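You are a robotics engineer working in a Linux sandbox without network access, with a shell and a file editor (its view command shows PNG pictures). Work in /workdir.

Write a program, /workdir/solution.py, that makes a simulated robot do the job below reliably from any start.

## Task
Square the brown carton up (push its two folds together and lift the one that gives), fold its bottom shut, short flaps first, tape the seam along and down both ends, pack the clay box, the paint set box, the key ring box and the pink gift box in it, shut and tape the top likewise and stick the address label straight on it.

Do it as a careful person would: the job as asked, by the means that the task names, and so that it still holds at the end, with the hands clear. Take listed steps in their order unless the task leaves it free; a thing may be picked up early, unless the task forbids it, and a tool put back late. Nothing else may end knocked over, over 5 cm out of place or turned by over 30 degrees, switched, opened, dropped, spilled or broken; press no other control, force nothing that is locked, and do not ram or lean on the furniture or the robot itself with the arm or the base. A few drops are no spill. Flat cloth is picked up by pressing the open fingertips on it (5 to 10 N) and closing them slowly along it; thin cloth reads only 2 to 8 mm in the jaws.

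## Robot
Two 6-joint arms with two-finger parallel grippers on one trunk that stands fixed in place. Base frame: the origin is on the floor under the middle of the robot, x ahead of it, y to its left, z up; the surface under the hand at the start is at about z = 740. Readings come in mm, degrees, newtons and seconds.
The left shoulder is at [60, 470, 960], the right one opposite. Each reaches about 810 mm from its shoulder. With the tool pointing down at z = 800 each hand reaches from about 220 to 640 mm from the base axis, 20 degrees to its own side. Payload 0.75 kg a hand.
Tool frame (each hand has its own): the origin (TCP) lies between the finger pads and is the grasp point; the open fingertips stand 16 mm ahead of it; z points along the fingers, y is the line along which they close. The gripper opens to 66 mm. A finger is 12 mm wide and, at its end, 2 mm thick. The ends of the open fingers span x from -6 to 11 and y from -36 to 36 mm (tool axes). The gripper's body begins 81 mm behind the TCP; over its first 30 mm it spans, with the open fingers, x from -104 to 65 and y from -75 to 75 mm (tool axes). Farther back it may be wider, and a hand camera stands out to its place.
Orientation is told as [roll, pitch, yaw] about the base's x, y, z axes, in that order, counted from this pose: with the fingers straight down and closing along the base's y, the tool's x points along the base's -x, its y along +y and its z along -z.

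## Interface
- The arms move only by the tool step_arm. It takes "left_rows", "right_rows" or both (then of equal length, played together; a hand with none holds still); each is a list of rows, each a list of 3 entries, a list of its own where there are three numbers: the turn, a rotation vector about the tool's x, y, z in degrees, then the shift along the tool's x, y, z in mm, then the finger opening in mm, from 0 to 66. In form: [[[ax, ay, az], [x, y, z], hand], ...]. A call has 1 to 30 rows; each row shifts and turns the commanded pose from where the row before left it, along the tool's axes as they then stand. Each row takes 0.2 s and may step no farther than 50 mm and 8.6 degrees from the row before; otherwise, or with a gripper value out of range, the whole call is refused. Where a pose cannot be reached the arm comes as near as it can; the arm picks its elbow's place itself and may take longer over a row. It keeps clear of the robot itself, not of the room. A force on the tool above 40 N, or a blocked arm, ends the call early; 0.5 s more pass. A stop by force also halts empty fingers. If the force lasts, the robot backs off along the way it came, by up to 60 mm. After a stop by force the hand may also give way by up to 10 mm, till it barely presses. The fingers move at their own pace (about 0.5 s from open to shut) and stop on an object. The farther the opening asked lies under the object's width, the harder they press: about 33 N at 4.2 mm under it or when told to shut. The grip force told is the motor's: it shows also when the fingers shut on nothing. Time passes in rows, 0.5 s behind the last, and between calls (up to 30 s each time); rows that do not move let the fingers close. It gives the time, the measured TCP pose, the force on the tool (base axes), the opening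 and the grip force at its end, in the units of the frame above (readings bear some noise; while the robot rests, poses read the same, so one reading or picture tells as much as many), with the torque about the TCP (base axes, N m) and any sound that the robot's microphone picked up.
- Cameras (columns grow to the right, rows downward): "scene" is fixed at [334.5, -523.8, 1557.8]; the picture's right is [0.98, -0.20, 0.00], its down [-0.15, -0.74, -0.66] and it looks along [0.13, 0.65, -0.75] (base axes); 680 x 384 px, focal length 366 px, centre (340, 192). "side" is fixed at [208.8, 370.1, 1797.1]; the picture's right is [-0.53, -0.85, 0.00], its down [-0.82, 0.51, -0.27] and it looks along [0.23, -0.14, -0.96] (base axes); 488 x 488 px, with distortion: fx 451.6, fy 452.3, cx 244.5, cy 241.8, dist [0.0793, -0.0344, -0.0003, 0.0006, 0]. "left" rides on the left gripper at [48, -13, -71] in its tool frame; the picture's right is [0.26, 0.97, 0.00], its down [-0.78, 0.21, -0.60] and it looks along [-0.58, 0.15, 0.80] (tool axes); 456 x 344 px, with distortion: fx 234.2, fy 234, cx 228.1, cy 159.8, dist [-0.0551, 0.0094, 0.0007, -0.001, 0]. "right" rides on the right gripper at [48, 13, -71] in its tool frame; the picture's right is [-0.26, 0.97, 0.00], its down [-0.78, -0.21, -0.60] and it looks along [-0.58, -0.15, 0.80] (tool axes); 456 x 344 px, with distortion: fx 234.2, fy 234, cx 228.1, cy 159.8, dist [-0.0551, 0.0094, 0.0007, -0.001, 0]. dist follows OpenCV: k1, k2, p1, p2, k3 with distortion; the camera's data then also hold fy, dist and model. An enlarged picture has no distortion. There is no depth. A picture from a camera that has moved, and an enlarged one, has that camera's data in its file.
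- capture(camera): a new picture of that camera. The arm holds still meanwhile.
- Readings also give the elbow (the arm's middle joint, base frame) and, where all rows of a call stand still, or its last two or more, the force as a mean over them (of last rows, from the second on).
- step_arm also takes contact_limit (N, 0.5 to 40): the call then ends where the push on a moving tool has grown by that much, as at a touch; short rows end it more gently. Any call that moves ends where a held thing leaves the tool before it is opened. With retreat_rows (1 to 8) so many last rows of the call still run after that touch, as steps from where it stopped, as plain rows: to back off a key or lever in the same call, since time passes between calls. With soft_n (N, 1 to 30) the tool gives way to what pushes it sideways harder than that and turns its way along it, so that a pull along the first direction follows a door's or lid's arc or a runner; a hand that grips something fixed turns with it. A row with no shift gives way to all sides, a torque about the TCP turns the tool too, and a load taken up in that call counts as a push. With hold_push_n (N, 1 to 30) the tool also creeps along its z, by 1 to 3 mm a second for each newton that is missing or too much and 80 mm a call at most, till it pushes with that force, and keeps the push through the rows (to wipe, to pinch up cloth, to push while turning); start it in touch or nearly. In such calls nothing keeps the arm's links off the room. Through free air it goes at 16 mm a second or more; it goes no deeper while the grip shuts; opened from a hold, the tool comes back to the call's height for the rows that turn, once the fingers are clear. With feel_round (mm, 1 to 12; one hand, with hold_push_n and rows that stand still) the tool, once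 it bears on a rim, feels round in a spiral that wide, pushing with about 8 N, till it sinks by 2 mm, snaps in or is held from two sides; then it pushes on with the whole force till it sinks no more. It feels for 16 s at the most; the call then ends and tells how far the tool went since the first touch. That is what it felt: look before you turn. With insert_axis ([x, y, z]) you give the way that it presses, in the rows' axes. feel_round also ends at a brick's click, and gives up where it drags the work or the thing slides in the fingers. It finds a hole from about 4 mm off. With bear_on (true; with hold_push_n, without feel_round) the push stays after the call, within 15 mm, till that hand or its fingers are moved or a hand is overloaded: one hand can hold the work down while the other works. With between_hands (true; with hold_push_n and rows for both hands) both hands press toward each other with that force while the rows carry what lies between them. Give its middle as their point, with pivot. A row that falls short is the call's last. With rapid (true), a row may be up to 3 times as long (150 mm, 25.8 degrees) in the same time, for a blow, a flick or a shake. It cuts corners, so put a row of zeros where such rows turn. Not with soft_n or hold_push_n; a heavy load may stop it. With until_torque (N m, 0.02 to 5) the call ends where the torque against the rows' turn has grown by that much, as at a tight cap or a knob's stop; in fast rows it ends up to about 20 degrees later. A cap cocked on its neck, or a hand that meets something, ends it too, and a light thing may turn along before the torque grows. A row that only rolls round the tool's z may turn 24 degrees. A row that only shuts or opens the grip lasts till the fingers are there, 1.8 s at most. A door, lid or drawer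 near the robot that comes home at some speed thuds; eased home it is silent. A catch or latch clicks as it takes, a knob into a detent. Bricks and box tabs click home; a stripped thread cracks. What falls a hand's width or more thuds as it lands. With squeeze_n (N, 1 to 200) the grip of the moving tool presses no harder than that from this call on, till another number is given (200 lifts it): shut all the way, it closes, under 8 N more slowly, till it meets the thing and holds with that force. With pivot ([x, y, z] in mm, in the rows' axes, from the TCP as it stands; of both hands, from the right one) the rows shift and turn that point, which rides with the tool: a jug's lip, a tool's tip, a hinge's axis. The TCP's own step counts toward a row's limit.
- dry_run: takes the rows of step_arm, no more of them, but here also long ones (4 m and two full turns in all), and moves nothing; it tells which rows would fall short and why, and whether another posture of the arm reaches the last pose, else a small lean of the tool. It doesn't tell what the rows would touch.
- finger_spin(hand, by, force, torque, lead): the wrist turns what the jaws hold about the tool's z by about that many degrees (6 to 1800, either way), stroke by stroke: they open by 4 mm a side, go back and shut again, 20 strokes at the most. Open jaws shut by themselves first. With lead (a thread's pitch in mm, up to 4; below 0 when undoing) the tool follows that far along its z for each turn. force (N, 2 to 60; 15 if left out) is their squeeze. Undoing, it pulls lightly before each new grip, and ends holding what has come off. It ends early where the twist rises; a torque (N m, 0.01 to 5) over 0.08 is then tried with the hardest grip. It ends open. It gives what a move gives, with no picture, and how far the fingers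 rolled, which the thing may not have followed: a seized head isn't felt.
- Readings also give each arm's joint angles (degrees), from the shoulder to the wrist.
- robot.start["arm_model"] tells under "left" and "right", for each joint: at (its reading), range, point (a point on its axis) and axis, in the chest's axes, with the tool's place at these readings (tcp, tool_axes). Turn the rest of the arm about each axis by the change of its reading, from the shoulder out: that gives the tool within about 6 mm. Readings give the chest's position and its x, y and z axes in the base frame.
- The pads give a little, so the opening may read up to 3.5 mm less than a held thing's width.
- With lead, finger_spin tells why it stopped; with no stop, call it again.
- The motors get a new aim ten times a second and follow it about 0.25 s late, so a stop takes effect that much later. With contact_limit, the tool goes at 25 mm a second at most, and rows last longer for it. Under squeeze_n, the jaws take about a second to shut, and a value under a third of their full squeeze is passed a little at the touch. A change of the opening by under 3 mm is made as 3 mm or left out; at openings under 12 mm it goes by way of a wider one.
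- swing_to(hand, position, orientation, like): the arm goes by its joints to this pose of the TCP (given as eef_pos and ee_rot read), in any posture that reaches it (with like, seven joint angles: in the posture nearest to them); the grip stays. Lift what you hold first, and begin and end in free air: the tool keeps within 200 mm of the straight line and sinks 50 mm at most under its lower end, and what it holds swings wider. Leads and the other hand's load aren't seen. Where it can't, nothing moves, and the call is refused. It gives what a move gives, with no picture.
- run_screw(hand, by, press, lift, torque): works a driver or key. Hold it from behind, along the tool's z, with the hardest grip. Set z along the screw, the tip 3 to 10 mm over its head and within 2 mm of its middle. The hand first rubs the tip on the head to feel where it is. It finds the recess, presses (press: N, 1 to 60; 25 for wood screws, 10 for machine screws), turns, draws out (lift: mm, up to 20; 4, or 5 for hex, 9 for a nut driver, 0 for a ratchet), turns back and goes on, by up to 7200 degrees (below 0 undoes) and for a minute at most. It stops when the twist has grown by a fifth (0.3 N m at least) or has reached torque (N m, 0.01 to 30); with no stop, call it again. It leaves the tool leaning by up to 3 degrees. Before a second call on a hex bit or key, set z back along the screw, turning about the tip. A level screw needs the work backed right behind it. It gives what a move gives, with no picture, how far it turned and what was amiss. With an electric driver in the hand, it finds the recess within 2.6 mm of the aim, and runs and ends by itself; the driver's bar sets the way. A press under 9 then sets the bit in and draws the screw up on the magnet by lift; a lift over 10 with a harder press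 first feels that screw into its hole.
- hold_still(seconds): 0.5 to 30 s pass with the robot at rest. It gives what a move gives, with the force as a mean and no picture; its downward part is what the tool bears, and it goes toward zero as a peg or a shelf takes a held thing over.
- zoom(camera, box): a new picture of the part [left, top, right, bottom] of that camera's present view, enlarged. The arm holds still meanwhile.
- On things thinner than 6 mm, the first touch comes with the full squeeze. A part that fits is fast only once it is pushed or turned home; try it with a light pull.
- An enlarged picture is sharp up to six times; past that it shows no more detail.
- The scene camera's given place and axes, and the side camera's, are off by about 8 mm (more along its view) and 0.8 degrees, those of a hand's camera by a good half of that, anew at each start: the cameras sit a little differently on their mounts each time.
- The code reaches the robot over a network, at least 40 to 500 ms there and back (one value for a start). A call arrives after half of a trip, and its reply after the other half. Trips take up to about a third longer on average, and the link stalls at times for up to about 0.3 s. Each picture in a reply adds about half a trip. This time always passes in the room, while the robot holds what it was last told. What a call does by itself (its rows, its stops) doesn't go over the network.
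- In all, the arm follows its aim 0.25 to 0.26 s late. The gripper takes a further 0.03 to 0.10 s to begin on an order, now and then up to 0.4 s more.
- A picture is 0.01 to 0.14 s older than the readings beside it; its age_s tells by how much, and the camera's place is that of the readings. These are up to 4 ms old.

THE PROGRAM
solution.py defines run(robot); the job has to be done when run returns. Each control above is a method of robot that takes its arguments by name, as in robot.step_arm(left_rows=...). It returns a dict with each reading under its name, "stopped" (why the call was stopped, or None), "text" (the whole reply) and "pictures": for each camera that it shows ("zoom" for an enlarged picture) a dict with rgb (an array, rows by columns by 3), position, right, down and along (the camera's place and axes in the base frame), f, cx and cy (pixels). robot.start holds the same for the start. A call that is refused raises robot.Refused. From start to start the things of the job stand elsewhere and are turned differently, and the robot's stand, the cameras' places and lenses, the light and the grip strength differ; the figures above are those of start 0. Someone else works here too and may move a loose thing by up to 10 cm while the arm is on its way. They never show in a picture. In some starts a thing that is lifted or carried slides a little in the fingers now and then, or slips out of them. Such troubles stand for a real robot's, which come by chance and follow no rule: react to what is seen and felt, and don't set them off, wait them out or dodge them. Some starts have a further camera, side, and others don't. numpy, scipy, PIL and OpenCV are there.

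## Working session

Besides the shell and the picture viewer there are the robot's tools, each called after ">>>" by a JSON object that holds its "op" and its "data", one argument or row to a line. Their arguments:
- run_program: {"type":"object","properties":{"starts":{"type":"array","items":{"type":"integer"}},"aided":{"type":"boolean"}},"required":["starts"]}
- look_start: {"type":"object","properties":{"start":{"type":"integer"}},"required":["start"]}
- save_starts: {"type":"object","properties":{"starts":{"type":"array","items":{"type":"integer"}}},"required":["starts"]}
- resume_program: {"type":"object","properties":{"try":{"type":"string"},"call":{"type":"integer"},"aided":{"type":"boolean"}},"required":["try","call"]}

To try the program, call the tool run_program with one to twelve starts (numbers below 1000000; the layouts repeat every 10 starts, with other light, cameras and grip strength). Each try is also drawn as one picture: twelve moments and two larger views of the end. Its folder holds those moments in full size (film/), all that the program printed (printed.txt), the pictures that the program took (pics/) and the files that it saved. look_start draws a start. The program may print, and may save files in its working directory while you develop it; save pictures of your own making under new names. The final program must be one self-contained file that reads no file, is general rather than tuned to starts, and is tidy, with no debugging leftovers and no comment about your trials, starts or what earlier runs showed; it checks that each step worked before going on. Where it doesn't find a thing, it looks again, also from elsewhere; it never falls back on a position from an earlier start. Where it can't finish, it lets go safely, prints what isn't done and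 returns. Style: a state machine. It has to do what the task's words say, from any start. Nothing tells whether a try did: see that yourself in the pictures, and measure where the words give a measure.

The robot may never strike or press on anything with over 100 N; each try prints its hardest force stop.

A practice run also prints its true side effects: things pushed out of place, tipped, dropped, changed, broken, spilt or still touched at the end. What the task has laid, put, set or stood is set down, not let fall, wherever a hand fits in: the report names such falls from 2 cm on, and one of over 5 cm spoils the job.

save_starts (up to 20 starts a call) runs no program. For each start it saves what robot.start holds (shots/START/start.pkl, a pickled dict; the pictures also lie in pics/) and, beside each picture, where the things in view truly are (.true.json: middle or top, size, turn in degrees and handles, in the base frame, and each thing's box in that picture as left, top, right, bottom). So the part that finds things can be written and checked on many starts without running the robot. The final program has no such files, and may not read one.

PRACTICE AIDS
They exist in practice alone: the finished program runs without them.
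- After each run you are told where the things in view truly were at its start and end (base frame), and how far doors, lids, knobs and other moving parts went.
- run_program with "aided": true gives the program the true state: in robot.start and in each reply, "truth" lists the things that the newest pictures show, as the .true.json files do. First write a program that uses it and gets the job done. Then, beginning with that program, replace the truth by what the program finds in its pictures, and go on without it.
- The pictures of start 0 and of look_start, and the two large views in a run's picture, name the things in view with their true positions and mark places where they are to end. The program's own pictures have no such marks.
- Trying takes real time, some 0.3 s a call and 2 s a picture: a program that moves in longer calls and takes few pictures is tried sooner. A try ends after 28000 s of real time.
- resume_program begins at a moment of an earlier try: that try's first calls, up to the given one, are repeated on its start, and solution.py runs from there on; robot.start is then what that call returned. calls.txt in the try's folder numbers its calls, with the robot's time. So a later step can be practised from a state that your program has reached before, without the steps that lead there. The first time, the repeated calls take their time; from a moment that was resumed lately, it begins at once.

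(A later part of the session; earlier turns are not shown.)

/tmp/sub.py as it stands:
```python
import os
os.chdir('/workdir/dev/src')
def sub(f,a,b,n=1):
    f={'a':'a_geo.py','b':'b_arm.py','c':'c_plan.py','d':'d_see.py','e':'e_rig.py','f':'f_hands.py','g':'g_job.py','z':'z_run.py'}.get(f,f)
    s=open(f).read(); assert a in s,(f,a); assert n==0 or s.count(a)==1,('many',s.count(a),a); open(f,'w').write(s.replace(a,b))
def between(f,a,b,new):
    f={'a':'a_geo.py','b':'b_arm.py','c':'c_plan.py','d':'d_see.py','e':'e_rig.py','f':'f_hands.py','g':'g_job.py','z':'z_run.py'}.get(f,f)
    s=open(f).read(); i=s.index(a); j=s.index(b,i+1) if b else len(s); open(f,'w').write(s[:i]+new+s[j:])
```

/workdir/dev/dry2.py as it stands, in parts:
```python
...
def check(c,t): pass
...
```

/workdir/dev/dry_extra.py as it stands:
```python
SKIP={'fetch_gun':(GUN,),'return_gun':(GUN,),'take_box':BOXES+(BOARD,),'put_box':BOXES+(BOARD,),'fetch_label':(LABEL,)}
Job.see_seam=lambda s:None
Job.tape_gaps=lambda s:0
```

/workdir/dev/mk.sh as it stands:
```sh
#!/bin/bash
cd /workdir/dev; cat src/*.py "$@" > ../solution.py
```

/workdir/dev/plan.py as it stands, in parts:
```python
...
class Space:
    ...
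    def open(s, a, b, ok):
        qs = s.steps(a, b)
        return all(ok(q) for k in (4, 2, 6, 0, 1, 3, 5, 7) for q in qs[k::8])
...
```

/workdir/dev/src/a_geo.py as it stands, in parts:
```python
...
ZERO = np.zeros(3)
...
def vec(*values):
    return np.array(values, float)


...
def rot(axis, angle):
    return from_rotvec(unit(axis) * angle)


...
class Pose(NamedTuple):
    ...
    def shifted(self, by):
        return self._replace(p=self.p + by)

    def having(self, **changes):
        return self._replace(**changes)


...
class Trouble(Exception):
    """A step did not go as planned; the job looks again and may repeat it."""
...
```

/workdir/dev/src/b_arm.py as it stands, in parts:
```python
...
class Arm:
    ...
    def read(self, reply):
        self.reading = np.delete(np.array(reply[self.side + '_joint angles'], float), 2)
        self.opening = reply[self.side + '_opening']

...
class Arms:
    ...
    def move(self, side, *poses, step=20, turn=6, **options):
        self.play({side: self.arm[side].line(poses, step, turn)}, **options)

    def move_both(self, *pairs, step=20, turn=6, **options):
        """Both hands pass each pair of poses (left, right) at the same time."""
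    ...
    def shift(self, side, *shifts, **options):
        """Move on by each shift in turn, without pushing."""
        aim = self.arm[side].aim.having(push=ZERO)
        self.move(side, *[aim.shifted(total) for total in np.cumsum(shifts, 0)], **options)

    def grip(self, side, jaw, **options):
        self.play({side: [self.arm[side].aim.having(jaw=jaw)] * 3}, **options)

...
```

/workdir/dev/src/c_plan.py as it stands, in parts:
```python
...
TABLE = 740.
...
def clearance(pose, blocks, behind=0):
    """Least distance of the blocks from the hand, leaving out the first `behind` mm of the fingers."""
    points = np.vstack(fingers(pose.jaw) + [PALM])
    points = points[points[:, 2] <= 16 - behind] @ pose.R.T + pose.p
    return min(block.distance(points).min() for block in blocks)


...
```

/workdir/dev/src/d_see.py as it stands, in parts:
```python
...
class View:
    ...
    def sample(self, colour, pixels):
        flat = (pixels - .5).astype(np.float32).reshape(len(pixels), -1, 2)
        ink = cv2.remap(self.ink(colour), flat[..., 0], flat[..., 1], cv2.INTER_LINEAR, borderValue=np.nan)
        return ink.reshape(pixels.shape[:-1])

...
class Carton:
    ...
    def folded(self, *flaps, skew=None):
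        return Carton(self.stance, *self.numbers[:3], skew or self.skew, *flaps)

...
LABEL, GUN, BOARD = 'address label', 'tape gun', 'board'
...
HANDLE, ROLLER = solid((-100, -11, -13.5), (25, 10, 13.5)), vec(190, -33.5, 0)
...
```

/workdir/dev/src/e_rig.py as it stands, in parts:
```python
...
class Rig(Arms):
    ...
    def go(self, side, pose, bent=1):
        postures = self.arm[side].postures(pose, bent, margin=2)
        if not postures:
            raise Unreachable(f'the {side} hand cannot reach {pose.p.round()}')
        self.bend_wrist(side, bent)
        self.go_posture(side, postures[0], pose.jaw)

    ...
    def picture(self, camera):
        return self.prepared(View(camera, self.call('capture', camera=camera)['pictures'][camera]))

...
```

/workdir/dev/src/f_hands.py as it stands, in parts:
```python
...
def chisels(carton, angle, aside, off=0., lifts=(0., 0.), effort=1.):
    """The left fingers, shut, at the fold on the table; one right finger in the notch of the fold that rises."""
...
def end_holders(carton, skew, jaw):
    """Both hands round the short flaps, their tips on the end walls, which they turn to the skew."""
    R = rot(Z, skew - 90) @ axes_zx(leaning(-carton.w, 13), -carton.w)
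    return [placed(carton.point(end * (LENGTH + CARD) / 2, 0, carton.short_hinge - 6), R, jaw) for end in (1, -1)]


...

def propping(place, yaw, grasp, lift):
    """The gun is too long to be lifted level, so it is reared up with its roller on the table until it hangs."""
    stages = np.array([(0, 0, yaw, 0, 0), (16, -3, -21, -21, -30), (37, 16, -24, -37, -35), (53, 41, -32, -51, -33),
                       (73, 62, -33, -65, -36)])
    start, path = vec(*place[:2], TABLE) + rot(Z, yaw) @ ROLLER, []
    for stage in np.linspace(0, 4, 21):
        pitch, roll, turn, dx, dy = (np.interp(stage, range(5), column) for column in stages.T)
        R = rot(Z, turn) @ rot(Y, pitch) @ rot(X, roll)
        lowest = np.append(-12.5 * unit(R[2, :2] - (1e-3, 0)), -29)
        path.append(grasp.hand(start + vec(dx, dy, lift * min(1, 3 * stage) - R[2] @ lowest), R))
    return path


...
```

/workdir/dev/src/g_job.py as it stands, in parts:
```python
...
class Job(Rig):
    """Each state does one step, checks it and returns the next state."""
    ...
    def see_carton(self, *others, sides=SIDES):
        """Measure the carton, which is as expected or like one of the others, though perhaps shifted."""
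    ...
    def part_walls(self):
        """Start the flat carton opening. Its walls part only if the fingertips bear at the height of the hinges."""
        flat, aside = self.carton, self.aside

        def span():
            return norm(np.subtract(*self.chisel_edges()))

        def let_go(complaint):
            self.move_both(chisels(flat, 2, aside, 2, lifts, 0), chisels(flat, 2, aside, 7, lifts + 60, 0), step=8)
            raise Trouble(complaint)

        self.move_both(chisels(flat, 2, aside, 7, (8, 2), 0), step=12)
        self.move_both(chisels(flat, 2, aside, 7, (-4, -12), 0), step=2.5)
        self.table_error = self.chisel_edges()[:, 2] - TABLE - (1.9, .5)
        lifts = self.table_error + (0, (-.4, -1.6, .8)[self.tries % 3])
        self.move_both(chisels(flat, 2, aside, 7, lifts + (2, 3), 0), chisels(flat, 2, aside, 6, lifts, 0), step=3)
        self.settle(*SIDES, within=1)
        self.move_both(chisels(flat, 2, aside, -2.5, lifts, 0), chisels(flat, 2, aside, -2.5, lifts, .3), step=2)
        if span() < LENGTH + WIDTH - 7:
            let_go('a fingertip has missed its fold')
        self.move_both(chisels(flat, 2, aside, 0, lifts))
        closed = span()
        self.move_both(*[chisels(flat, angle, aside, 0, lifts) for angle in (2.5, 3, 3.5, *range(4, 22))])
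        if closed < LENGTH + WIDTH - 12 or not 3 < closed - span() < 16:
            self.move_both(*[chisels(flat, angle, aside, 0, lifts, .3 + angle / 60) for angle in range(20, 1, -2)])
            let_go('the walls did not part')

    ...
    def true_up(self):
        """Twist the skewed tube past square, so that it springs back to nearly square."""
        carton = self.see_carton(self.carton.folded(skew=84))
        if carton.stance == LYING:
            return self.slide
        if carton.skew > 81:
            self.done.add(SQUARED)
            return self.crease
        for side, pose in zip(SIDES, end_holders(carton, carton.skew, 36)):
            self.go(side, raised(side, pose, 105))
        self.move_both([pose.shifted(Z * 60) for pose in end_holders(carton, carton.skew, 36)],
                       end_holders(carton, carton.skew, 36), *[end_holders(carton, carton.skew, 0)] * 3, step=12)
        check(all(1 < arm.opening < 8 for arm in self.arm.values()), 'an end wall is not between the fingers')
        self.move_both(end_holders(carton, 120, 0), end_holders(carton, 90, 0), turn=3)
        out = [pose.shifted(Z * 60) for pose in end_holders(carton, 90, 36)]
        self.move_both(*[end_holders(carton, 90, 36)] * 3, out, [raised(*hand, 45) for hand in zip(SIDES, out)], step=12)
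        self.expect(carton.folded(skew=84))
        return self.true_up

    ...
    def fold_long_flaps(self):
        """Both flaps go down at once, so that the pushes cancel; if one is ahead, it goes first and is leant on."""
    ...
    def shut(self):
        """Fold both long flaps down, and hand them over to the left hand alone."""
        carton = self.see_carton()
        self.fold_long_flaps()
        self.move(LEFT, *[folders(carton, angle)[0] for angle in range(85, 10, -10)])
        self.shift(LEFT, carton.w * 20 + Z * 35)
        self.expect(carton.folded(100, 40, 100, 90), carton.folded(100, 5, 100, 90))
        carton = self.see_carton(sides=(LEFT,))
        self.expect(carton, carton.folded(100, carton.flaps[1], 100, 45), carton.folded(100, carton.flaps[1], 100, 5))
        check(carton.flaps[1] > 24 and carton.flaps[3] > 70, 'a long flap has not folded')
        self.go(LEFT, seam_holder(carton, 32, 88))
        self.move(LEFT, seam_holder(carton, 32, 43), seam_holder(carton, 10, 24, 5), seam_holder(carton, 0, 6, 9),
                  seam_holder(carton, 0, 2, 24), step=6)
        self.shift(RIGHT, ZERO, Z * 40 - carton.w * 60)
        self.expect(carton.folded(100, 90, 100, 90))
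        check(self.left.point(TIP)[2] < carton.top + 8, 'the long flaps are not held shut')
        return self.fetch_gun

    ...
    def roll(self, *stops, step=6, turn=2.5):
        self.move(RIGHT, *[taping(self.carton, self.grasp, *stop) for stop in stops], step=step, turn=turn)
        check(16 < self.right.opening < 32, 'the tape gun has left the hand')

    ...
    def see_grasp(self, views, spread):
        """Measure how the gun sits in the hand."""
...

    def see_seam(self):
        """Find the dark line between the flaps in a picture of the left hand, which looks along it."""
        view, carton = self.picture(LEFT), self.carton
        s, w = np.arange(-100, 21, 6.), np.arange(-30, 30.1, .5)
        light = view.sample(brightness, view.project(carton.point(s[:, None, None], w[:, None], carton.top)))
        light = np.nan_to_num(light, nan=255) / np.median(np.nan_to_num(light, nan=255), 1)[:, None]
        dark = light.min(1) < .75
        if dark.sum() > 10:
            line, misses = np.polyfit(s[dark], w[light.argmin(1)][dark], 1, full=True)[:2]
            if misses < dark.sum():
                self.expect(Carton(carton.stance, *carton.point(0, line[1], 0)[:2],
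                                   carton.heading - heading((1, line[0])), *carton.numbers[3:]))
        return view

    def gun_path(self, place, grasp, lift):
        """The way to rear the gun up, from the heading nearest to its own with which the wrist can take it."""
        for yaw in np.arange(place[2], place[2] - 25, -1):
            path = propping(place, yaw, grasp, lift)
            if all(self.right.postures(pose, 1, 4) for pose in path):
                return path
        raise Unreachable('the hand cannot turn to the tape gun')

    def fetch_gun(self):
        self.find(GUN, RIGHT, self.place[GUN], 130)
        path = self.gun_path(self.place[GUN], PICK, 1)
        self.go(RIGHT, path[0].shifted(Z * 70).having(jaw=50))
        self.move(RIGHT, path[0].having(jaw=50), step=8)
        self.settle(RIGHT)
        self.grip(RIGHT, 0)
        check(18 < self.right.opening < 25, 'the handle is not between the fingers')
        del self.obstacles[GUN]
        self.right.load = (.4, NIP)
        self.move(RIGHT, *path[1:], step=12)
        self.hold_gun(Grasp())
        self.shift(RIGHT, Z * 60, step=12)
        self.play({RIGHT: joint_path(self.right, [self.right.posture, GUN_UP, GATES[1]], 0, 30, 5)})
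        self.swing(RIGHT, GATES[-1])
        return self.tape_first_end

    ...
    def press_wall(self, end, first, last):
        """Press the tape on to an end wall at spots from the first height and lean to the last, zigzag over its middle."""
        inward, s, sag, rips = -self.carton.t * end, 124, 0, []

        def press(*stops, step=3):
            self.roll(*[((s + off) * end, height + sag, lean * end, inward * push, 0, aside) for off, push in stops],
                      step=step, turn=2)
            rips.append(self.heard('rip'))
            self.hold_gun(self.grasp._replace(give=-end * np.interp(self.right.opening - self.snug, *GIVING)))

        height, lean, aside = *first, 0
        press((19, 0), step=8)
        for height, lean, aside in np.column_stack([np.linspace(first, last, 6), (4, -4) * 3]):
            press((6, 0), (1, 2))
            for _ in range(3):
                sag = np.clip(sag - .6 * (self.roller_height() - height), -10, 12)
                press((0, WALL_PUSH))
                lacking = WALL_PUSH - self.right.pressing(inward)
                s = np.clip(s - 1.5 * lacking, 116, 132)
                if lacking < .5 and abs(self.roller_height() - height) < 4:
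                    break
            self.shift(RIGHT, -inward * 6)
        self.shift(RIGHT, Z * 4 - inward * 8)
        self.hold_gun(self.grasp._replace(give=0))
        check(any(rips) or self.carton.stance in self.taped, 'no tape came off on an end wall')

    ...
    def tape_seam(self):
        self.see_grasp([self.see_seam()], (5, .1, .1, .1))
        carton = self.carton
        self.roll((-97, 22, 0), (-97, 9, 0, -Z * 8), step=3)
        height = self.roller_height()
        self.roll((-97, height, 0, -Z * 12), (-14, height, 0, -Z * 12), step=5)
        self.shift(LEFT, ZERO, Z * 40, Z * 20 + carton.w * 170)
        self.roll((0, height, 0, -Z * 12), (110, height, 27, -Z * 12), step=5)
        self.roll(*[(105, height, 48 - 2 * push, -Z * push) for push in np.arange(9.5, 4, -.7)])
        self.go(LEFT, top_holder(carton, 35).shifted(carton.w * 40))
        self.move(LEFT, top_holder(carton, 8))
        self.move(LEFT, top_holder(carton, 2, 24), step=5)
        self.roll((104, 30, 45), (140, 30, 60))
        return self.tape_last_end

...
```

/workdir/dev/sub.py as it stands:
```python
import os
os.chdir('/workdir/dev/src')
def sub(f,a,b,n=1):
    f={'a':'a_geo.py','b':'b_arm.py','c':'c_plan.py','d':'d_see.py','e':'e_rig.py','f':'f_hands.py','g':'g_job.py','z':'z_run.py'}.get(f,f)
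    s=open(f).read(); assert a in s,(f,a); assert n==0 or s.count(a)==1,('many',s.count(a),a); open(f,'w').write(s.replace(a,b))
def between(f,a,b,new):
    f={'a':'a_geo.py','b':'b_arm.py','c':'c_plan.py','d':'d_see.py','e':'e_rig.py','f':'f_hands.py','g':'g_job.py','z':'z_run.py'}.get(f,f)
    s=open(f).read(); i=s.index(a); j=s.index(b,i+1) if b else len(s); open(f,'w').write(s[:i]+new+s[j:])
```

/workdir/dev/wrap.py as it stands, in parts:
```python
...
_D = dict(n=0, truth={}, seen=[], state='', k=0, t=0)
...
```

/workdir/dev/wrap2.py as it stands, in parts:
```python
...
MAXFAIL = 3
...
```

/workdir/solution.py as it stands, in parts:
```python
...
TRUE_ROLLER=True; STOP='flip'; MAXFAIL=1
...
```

```bash
cd /workdir/dev; cat > /tmp/e.py <<'E'
exec(open('/workdir/dev/sub.py').read())
between('f','def propping(','    for stage in np.linspace(0, 4, 21):','''def propping(place, home, grasp, lift):
    """The gun is too long to be lifted level, so it is reared up with its roller on the table until it hangs."""
    here, start = (vec(x, y, TABLE) + rot(Z, yaw) @ ROLLER for x, y, yaw in (place[:3], home[:3]))
    stages = np.array([(0, 0, place[2], *(here - start)[:2]), (16, -3, -21, -21, -42), (37, 16, -24, -37, -58),
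                       (53, 41, -32, -51, -63), (73, 62, -33, -65, -66)])
    path = []
''')
sub('g','''        for yaw in np.arange(place[2], place[2] - 25, -1):
            path = propping(place, yaw, grasp, lift)
''','''        for yaw in np.arange(place[2], place[2] - 25, -1):
            path = propping((*place[:2], yaw), self.home, grasp, lift)
''')
sub('g','''        self.go(RIGHT, path[0].shifted(Z * 70).having(jaw=50))
        self.move(RIGHT, path[0].having(jaw=50), step=8)
''','''        pick = path[0].having(jaw=44)
        check(clearance(pick, [self.obstacles[LABEL]]) > -2, 'the tape gun lies too near the label feeder')
        self.go(RIGHT, pick.shifted(Z * 70))
        self.move(RIGHT, pick, step=8)
''')
between('g','    def see_seam(self):','        light = view.sample(','''    def see_seam(self, first=-100):
        """Find the dark line between the flaps in a picture of the left hand, which looks along it."""
        view, carton = self.picture(LEFT), self.carton
        s, w = first + np.arange(0, 121, 6.), np.arange(-30, 30.1, .5)
''')
between('g','''        self.shift(LEFT, ZERO, Z * 40, Z * 20 + carton.w * 170)''','''        self.roll((0, height''','''        self.shift(LEFT, ZERO, Z * 30, carton.t * 85)
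        self.see_grasp([self.see_seam(-12)], (5, .1, .1, .1))
        carton = self.carton
        self.shift(LEFT, Z * 30 + carton.w * 170 - carton.t * 85)
''')
sub('g','(4, -4) * 3]):','np.tile((5, -5), 3) + end + 1]):')
sub('g','''            for _ in range(3):
                sag''','''            for _ in range(5):
                sag''')
sub('g','''        carton = self.see_carton()
        self.fold_long_flaps()
''','''        carton = self.see_carton(self.carton.folded(100, 48, 100, 48))
        self.fold_long_flaps()
''')
sub('g','''        self.move_both(chisels(flat, 2, aside, 0, lifts))
        closed = span()
        self.move_both(*[chisels(flat, angle, aside, 0, lifts) for angle in (2.5, 3, 3.5, *range(4, 22))])
''','''        effort = min(1.4, 1.2 + self.tries / 10)
        self.move_both(chisels(flat, 2, aside, 0, lifts, effort))
        closed = span()
        self.move_both(*[chisels(flat, angle, aside, 0, lifts, np.interp(angle, (10, 21), (effort, 1)))
                         for angle in (2.5, 3, 3.5, *range(4, 22))])
''')
sub('g','end_holders(carton, 120, 0)','end_holders(carton, 120 if carton.skew < 77 else 128, 0)')
E
python /tmp/e.py; ./mk.sh wrap.py wrap2.py; for s in 0 2 5 8; do python dry2.py $s | grep -E "gun|tape|true|done|Not|CRASH"; done;  cat > /tmp/x.py <<'E'
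STOP='stand_up'; MAXFAIL=2
E
./mk.sh wrap.py wrap2.py /tmp/x.py
```

```text
CRASH TypeError('<lambda>() takes 1 positional argument but 2 were given')
ended in tape_seam
  fetch_gun right q5 15 @1612 [ 538 -187 1267]; joint 4 @1603 [ 406 -422  762];
  tape_first_end right q5 18 @1647 [ 550 -194 1192];
  tape_seam right q5 16 @1659 [ 459  -60 1120];
CRASH TypeError('<lambda>() takes 1 positional argument but 2 were given')
ended in tape_seam
  fetch_gun right q5 15 @1612 [ 538 -187 1267]; joint 5 @1603 [ 408 -448  762];
  tape_first_end right q5 17 @1647 [ 549 -195 1192];
  tape_seam right q5 16 @1659 [ 459  -65 1120];
CRASH TypeError('<lambda>() takes 1 positional argument but 2 were given')
ended in tape_seam
  fetch_gun right q5 15 @1612 [ 538 -187 1267]; joint 5 @1603 [ 456 -422  762];
  tape_first_end right q5 18 @1647 [ 550 -194 1192];
  tape_seam right q5 16 @1659 [ 462  -60 1120];
CRASH TypeError('<lambda>() takes 1 positional argument but 2 were given')
ended in tape_seam
  fetch_gun right q5 15 @1612 [ 538 -187 1267]; joint 6 @1603 [ 356 -422  762];
  tape_first_end right q5 18 @1647 [ 550 -194 1192];
  tape_seam right q5 16 @1659 [ 459  -60 1120];
```

>>> {"op": "resume_program", "data": {
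  "try": "107_start42",
  "call": 79,
  "aided": true
}}

```text
start 42: the program ran to its end; ended at 201 s after 25 calls; force stops 0; side effects: none; picture: runs/108_start42/film.png
truly, at the start (base frame, mm): brown carton middle [448.0, 87.0, 742.0], turned -97.0 degrees; clay box middle [449.0, 291.0, 765.0], turned 175.0 degrees; brown carton inside top [404.0, 92.0, 818.0], turned -97.0 degrees; paint set box middle [460.0, 370.0, 763.0], turned 168.0 degrees; key ring box middle [471.0, 449.0, 761.0], turned 178.0 degrees; pink gift box middle [482.0, 529.0, 767.0], turned 165.0 degrees; address label middle [481.0, -255.0, 815.0], turned -96.0 degrees; brown carton back bottom flap middle [342.0, -51.0, 751.0], turned to 0.0 degrees (shut 90.0, open 0.0); brown carton back wall middle [430.0, -62.0, 751.0], turned to 178.0 degrees (shut 90.0, open 0.0); brown carton front bottom flap middle [360.0, 98.0, 742.0], turned to 0.0 degrees (shut 90.0, open 0.0); brown carton left bottom flap middle [368.0, 132.0, 748.0], turned to 0.0 degrees (shut 90.0, open 0.0); brown carton back top flap middle [518.0, -73.0, 751.0], turned to 0.0 degrees (shut 90.0, open 0.0); brown carton left wall middle [452.0, 122.0, 748.0], turned to 2.0 degrees (shut 90.0, open 0.0); brown carton front top flap middle [536.0, 76.0, 742.0], turned to 0.0 degrees (shut 90.0, open 0.0); brown carton left top flap middle [537.0, 111.0, 748.0], turned to 0.0 degrees (shut 90.0, open 0.0); order ware board middle [470.0, 409.0, 744.0], turned 172.0 degrees
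truly, at the end (base frame, mm): brown carton middle [406.0, -15.0, 742.0], turned -90.0 degrees; clay box middle [449.0, 291.0, 765.0], turned 175.0 degrees; paint set box middle [460.0, 370.0, 763.0], turned 168.0 degrees; key ring box middle [471.0, 449.0, 761.0], turned 178.0 degrees; pink gift box middle [482.0, 529.0, 767.0], turned 165.0 degrees; address label middle [481.0, -255.0, 815.0], turned -96.0 degrees; brown carton back bottom flap middle [317.0, -69.0, 886.0], turned to 0.0 degrees (shut 90.0, open 0.0); brown carton back wall middle [406.0, -68.0, 886.0], turned to 110.9 degrees (shut 90.0, open 0.0); brown carton back top flap middle [495.0, -68.0, 886.0], turned to 0.0 degrees (shut 90.0, open 0.0); brown carton left bottom flap middle [320.0, 70.0, 814.0], turned to 0.0 degrees (shut 90.0, open 0.0); brown carton right bottom flap middle [321.0, -154.0, 813.0], turned to -0.0 degrees (shut 90.0, open 0.0); brown carton left wall middle [405.0, 70.0, 814.0], turned to 69.1 degrees (shut 90.0, open 0.0); brown carton right wall middle [406.0, -153.0, 813.0], turned to 69.1 degrees (shut 90.0, open 0.0); brown carton left top flap middle [490.0, 71.0, 814.0], turned to 0.0 degrees (shut 90.0, open 0.0); brown carton right top flap middle [491.0, -153.0, 813.0], turned to -0.0 degrees (shut 90.0, open 0.0); brown carton front bottom flap middle [317.0, -15.0, 742.0], turned to 1.1 degrees (shut 90.0, open 0.0)
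truly, parts that move: brown carton back bottom flap turns from 90 (shut) to 0 (open) degrees: 0 at the start, 0 to 0 on the way, 0 at the end; brown carton back wall turns from 90 (shut) to 0 (open) degrees: 178 at the start, 71.7 to 178 on the way, 110.9 at the end; brown carton front bottom flap turns from 90 (shut) to 0 (open) degrees: 0 at the start, 0 to 1.1 on the way, 1.1 at the end; brown carton left bottom flap turns from 90 (shut) to 0 (open) degrees: 0 at the start, 0 to 0 on the way, 0 at the end; brown carton back top flap turns from 90 (shut) to 0 (open) degrees: 0 at the start, 0 to 0 on the way, 0 at the end; brown carton left wall turns from 90 (shut) to 0 (open) degrees: 2 at the start, 2 to 108.3 on the way, 69.1 at the end; brown carton front top flap turns from 90 (shut) to 0 (open) degrees: 0 at the start, 0 to 0.1 on the way, 0.1 at the end; brown carton left top flap turns from 90 (shut) to 0 (open) degrees: 0 at the start, 0 to 0 on the way, 0 at the end
ended in stand_up
```

```bash
cd /workdir/dev; sed -i 's/Job.see_seam=lambda s:/Job.see_seam=lambda s,*a:/' dry_extra.py; grep -n "see_seam" dry_extra.py; ./mk.sh wrap.py wrap2.py; for s in 0 2 5 8; do python dry2.py $s | grep -E "gun|tape|true|done|Not|CRASH"; done;  cat > /tmp/x.py <<'E'
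STOP='flip'; MAXFAIL=2; TRUE_ROLLER=True
_prop=propping; _hold=Job.hold_gun
def propping(*a):
    p=_prop(*a); return p if _D.get('dropped') else p[:16]
def hold_gun(s,g):
    if not _D.get('dropped'):
        _D['dropped']=1; s.grip(RIGHT,27); s.grip(RIGHT,0); raise Trouble('dev drop')
    _hold(s,g)
Job.hold_gun=hold_gun
E
./mk.sh wrap.py wrap2.py /tmp/x.py; grep STATE ../runs/107_start44/log.txt | tr '\n' ';' | cut -c1-700
```

```text
2:Job.see_seam=lambda s,*a:None
All done.
  fetch_gun right q5 15 @1612 [ 538 -187 1267]; joint 4 @1603 [ 406 -422  762];
  tape_first_end right q5 18 @1647 [ 550 -194 1192];
  tape_seam right q5 14 @1664 [ 414  -23 1119]; other -4 @1669 [ 267  103 1101];
  tape_seam left other -11 @1667 [436 -13 938];
  return_gun right q5 15 @1685 [ 537 -196 1188]; joint 5 @1695 [ 404 -422  786];
  fetch_label right room 0 tape gun@1830 [ 405 -266  822]; wrist 907 @1830 [ 410 -266  820];
All done.
  fetch_gun right q5 15 @1612 [ 538 -187 1267]; joint 5 @1603 [ 408 -448  762];
  tape_first_end right q5 17 @1647 [ 549 -195 1192];
  tape_seam right q5 14 @1664 [ 417  -31 1119]; other -4 @1669 [ 267   98 1101];
  tape_seam left other -11 @1667 [436 -18 938];
  return_gun right q5 15 @1685 [ 537 -196 1188]; joint 3 @1695 [ 405 -448  826];
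All done.
  fetch_gun right q5 15 @1612 [ 538 -187 1267]; joint 5 @1603 [ 456 -422  762];
  tape_first_end right q5 18 @1647 [ 550 -194 1192];
  tape_seam right q5 14 @1664 [ 413  -20 1119]; other -4 @1669 [ 271  103 1101];
  tape_seam left other -11 @1667 [440 -13 938];
  return_gun right q5 15 @1685 [ 537 -196 1188]; joint 4 @1695 [ 454 -422  846];
  fetch_label right room 0 tape gun@1830 [ 455 -266  822];
All done.
  fetch_gun right q5 15 @1612 [ 538 -187 1267]; joint 6 @1603 [ 356 -422  762];
  tape_first_end right q5 18 @1647 [ 550 -194 1192];
  tape_seam right q5 14 @1664 [ 414  -23 1119]; other -4 @1669 [ 267  103 1101];
  tape_seam left other -11 @1667 [436 -13 938];
  return_gun right q5 15 @1685 [ 537 -196 1188]; joint 7 @1695 [ 354 -422  806];
0 STATE calibrate t 0 tries 0;46 STATE survey t 85.5 tries 0;62 STATE slide t 112.8 tries 0;73 STATE slide t 132.9 tries 0;79 STATE square t 137.1 tries 0;94 STATE slide t 179.4 tries 0;100 STATE stand_up t 183.5 tries 0;109 STATE true_up t 212.5 tries 0;120 STATE true_up t 238.3 tries 0;126 STATE crease t 242.9 tries 0;132 STATE shut t 263.1 tries 0;152 STATE fetch_gun t 299.8 tries 0;163 STATE tape_first_end t 331.2 tries 0;195 STATE tape_seam t 373.2 tries 0;211 STATE tape_last_end t 409.6 tries 0;245 STATE return_gun t 451.3 tries 0;253 STATE inspect_tape t 475.4 tries 0;267 STATE flip t 494.1 tries 0;
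```

```bash
cd /workdir; ls; cat /tmp/x.py; wc -l dev/src/*.py solution.py
```

```text
dev
pics
runs
shots
solution.py
start0
STOP='flip'; MAXFAIL=2; TRUE_ROLLER=True
_prop=propping; _hold=Job.hold_gun
def propping(*a):
    p=_prop(*a); return p if _D.get('dropped') else p[:16]
def hold_gun(s,g):
    if not _D.get('dropped'):
        _D['dropped']=1; s.grip(RIGHT,27); s.grip(RIGHT,0); raise Trouble('dev drop')
    _hold(s,g)
Job.hold_gun=hold_gun
   176 dev/src/a_geo.py
   214 dev/src/b_arm.py
   110 dev/src/c_plan.py
   394 dev/src/d_see.py
   165 dev/src/e_rig.py
   155 dev/src/f_hands.py
   733 dev/src/g_job.py
     4 dev/src/z_run.py
  2128 solution.py
  4079 total
```

>>> {"op": "resume_program", "data": {
  "try": "107_start44",
  "call": 152,
  "aided": true
}}

```text
start 44: the program ran to its end; ended at 491 s after 105 calls; force stops 2, the hardest at 40 N; side effects: carton back bottom is still touched; ca gun is still touched; ca gun does not stay where it was left; picture: runs/109_start44/film.png
truly, at the start (base frame, mm): brown carton middle [430.0, 100.0, 742.0], turned -90.0 degrees; clay box middle [341.0, 411.0, 765.0], turned 111.0 degrees; brown carton inside top [385.0, 100.0, 818.0], turned -90.0 degrees; paint set box middle [417.0, 436.0, 763.0], turned 104.0 degrees; key ring box middle [493.0, 461.0, 761.0], turned 114.0 degrees; pink gift box middle [568.0, 487.0, 767.0], turned 101.0 degrees; address label middle [469.0, -250.0, 815.0], turned -90.0 degrees; brown carton back bottom flap middle [341.0, -50.0, 751.0], turned to 0.0 degrees (shut 90.0, open 0.0); brown carton front bottom flap middle [341.0, 100.0, 742.0], turned to 0.0 degrees (shut 90.0, open 0.0); brown carton left bottom flap middle [345.0,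 135.0, 748.0], turned to 0.0 degrees (shut 90.0, open 0.0); brown carton back wall middle [430.0, -50.0, 751.0], turned to 178.0 degrees (shut 90.0, open 0.0); brown carton left wall middle [430.0, 135.0, 748.0], turned to 2.0 degrees (shut 90.0, open 0.0); brown carton back top flap middle [519.0, -50.0, 751.0], turned to 0.0 degrees (shut 90.0, open 0.0); brown carton front top flap middle [519.0, 100.0, 742.0], turned to 0.0 degrees (shut 90.0, open 0.0); brown carton left top flap middle [515.0, 135.0, 748.0], turned to 0.0 degrees (shut 90.0, open 0.0); order ware board middle [456.0, 444.0, 744.0], turned 108.0 degrees
truly, at the end (base frame, mm): brown carton middle [347.0, -75.0, 866.0], turned -46.0 degrees; clay box middle [341.0, 411.0, 765.0], turned 111.0 degrees; brown carton inside top [403.0, -22.0, 911.0], turned -46.0 degrees; paint set box middle [417.0, 436.0, 763.0], turned 104.0 degrees; key ring box middle [493.0, 461.0, 761.0], turned 114.0 degrees; pink gift box middle [568.0, 487.0, 767.0], turned 101.0 degrees; address label middle [469.0, -250.0, 815.0], turned -90.0 degrees; brown carton back bottom flap middle [436.0, 0.0, 917.0], turned to 90.6 degrees (shut 90.0, open 0.0); brown carton front bottom flap middle [375.0, -49.0, 917.0], turned to 90.6 degrees (shut 90.0, open 0.0); red tape gun middle [232.0, 178.0, 993.0], turned -51.0 degrees; brown carton right bottom flap middle [458.0, -78.0, 905.0], turned to 101.7 degrees (shut 90.0, open 0.0); brown carton left bottom flap middle [353.0, 28.0, 906.0], turned to 101.6 degrees (shut 90.0, open 0.0); brown carton back wall middle [463.0, 26.0, 866.0], turned to 92.6 degrees (shut 90.0, open 0.0); brown carton left wall middle [328.0, 56.0, 866.0], turned to 87.4 degrees (shut 90.0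, open 0.0); brown carton right wall middle [482.0, -106.0, 866.0], turned to 87.4 degrees (shut 90.0, open 0.0); brown carton back top flap middle [463.0, 26.0, 778.0], turned to 0.1 degrees (shut 90.0, open 0.0)
truly, parts that move: brown carton back bottom flap turns from 90 (shut) to 0 (open) degrees: 0 at the start, -3.4 to 90.7 on the way, 90.6 at the end; brown carton front bottom flap turns from 90 (shut) to 0 (open) degrees: 0 at the start, -4.1 to 90.7 on the way, 90.6 at the end; brown carton left bottom flap turns from 90 (shut) to 0 (open) degrees: 0 at the start, -0.2 to 172 on the way, 101.6 at the end; brown carton back wall turns from 90 (shut) to 0 (open) degrees: 178 at the start, 71.5 to 178 on the way, 92.6 at the end; brown carton left wall turns from 90 (shut) to 0 (open) degrees: 2 at the start, 2 to 108.5 on the way, 87.4 at the end; brown carton back top flap turns from 90 (shut) to 0 (open) degrees: 0 at the start, -4.3 to 1.4 on the way, 0.1 at the end; brown carton front top flap turns from 90 (shut) to 0 (open) degrees: 0 at the start, 0 to 5 on the way, 3.4 at the end; brown carton left top flap turns from 90 (shut) to 0 (open) degrees: 0 at the start, 0 to 0 on the way, 0 at the end
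fetch_gun: dev drop
tape_last_end: stopped in row 7 (right hand): the force on the tool passed its limit at 40 N (the readings are from after the stop); the commanded pose is now the measured one
recover: stopped in row 6 (right hand): the force on the tool passed its limit at 40 N (the readings are from after the stop); the commanded pose is now the measured one
ended in recover
```

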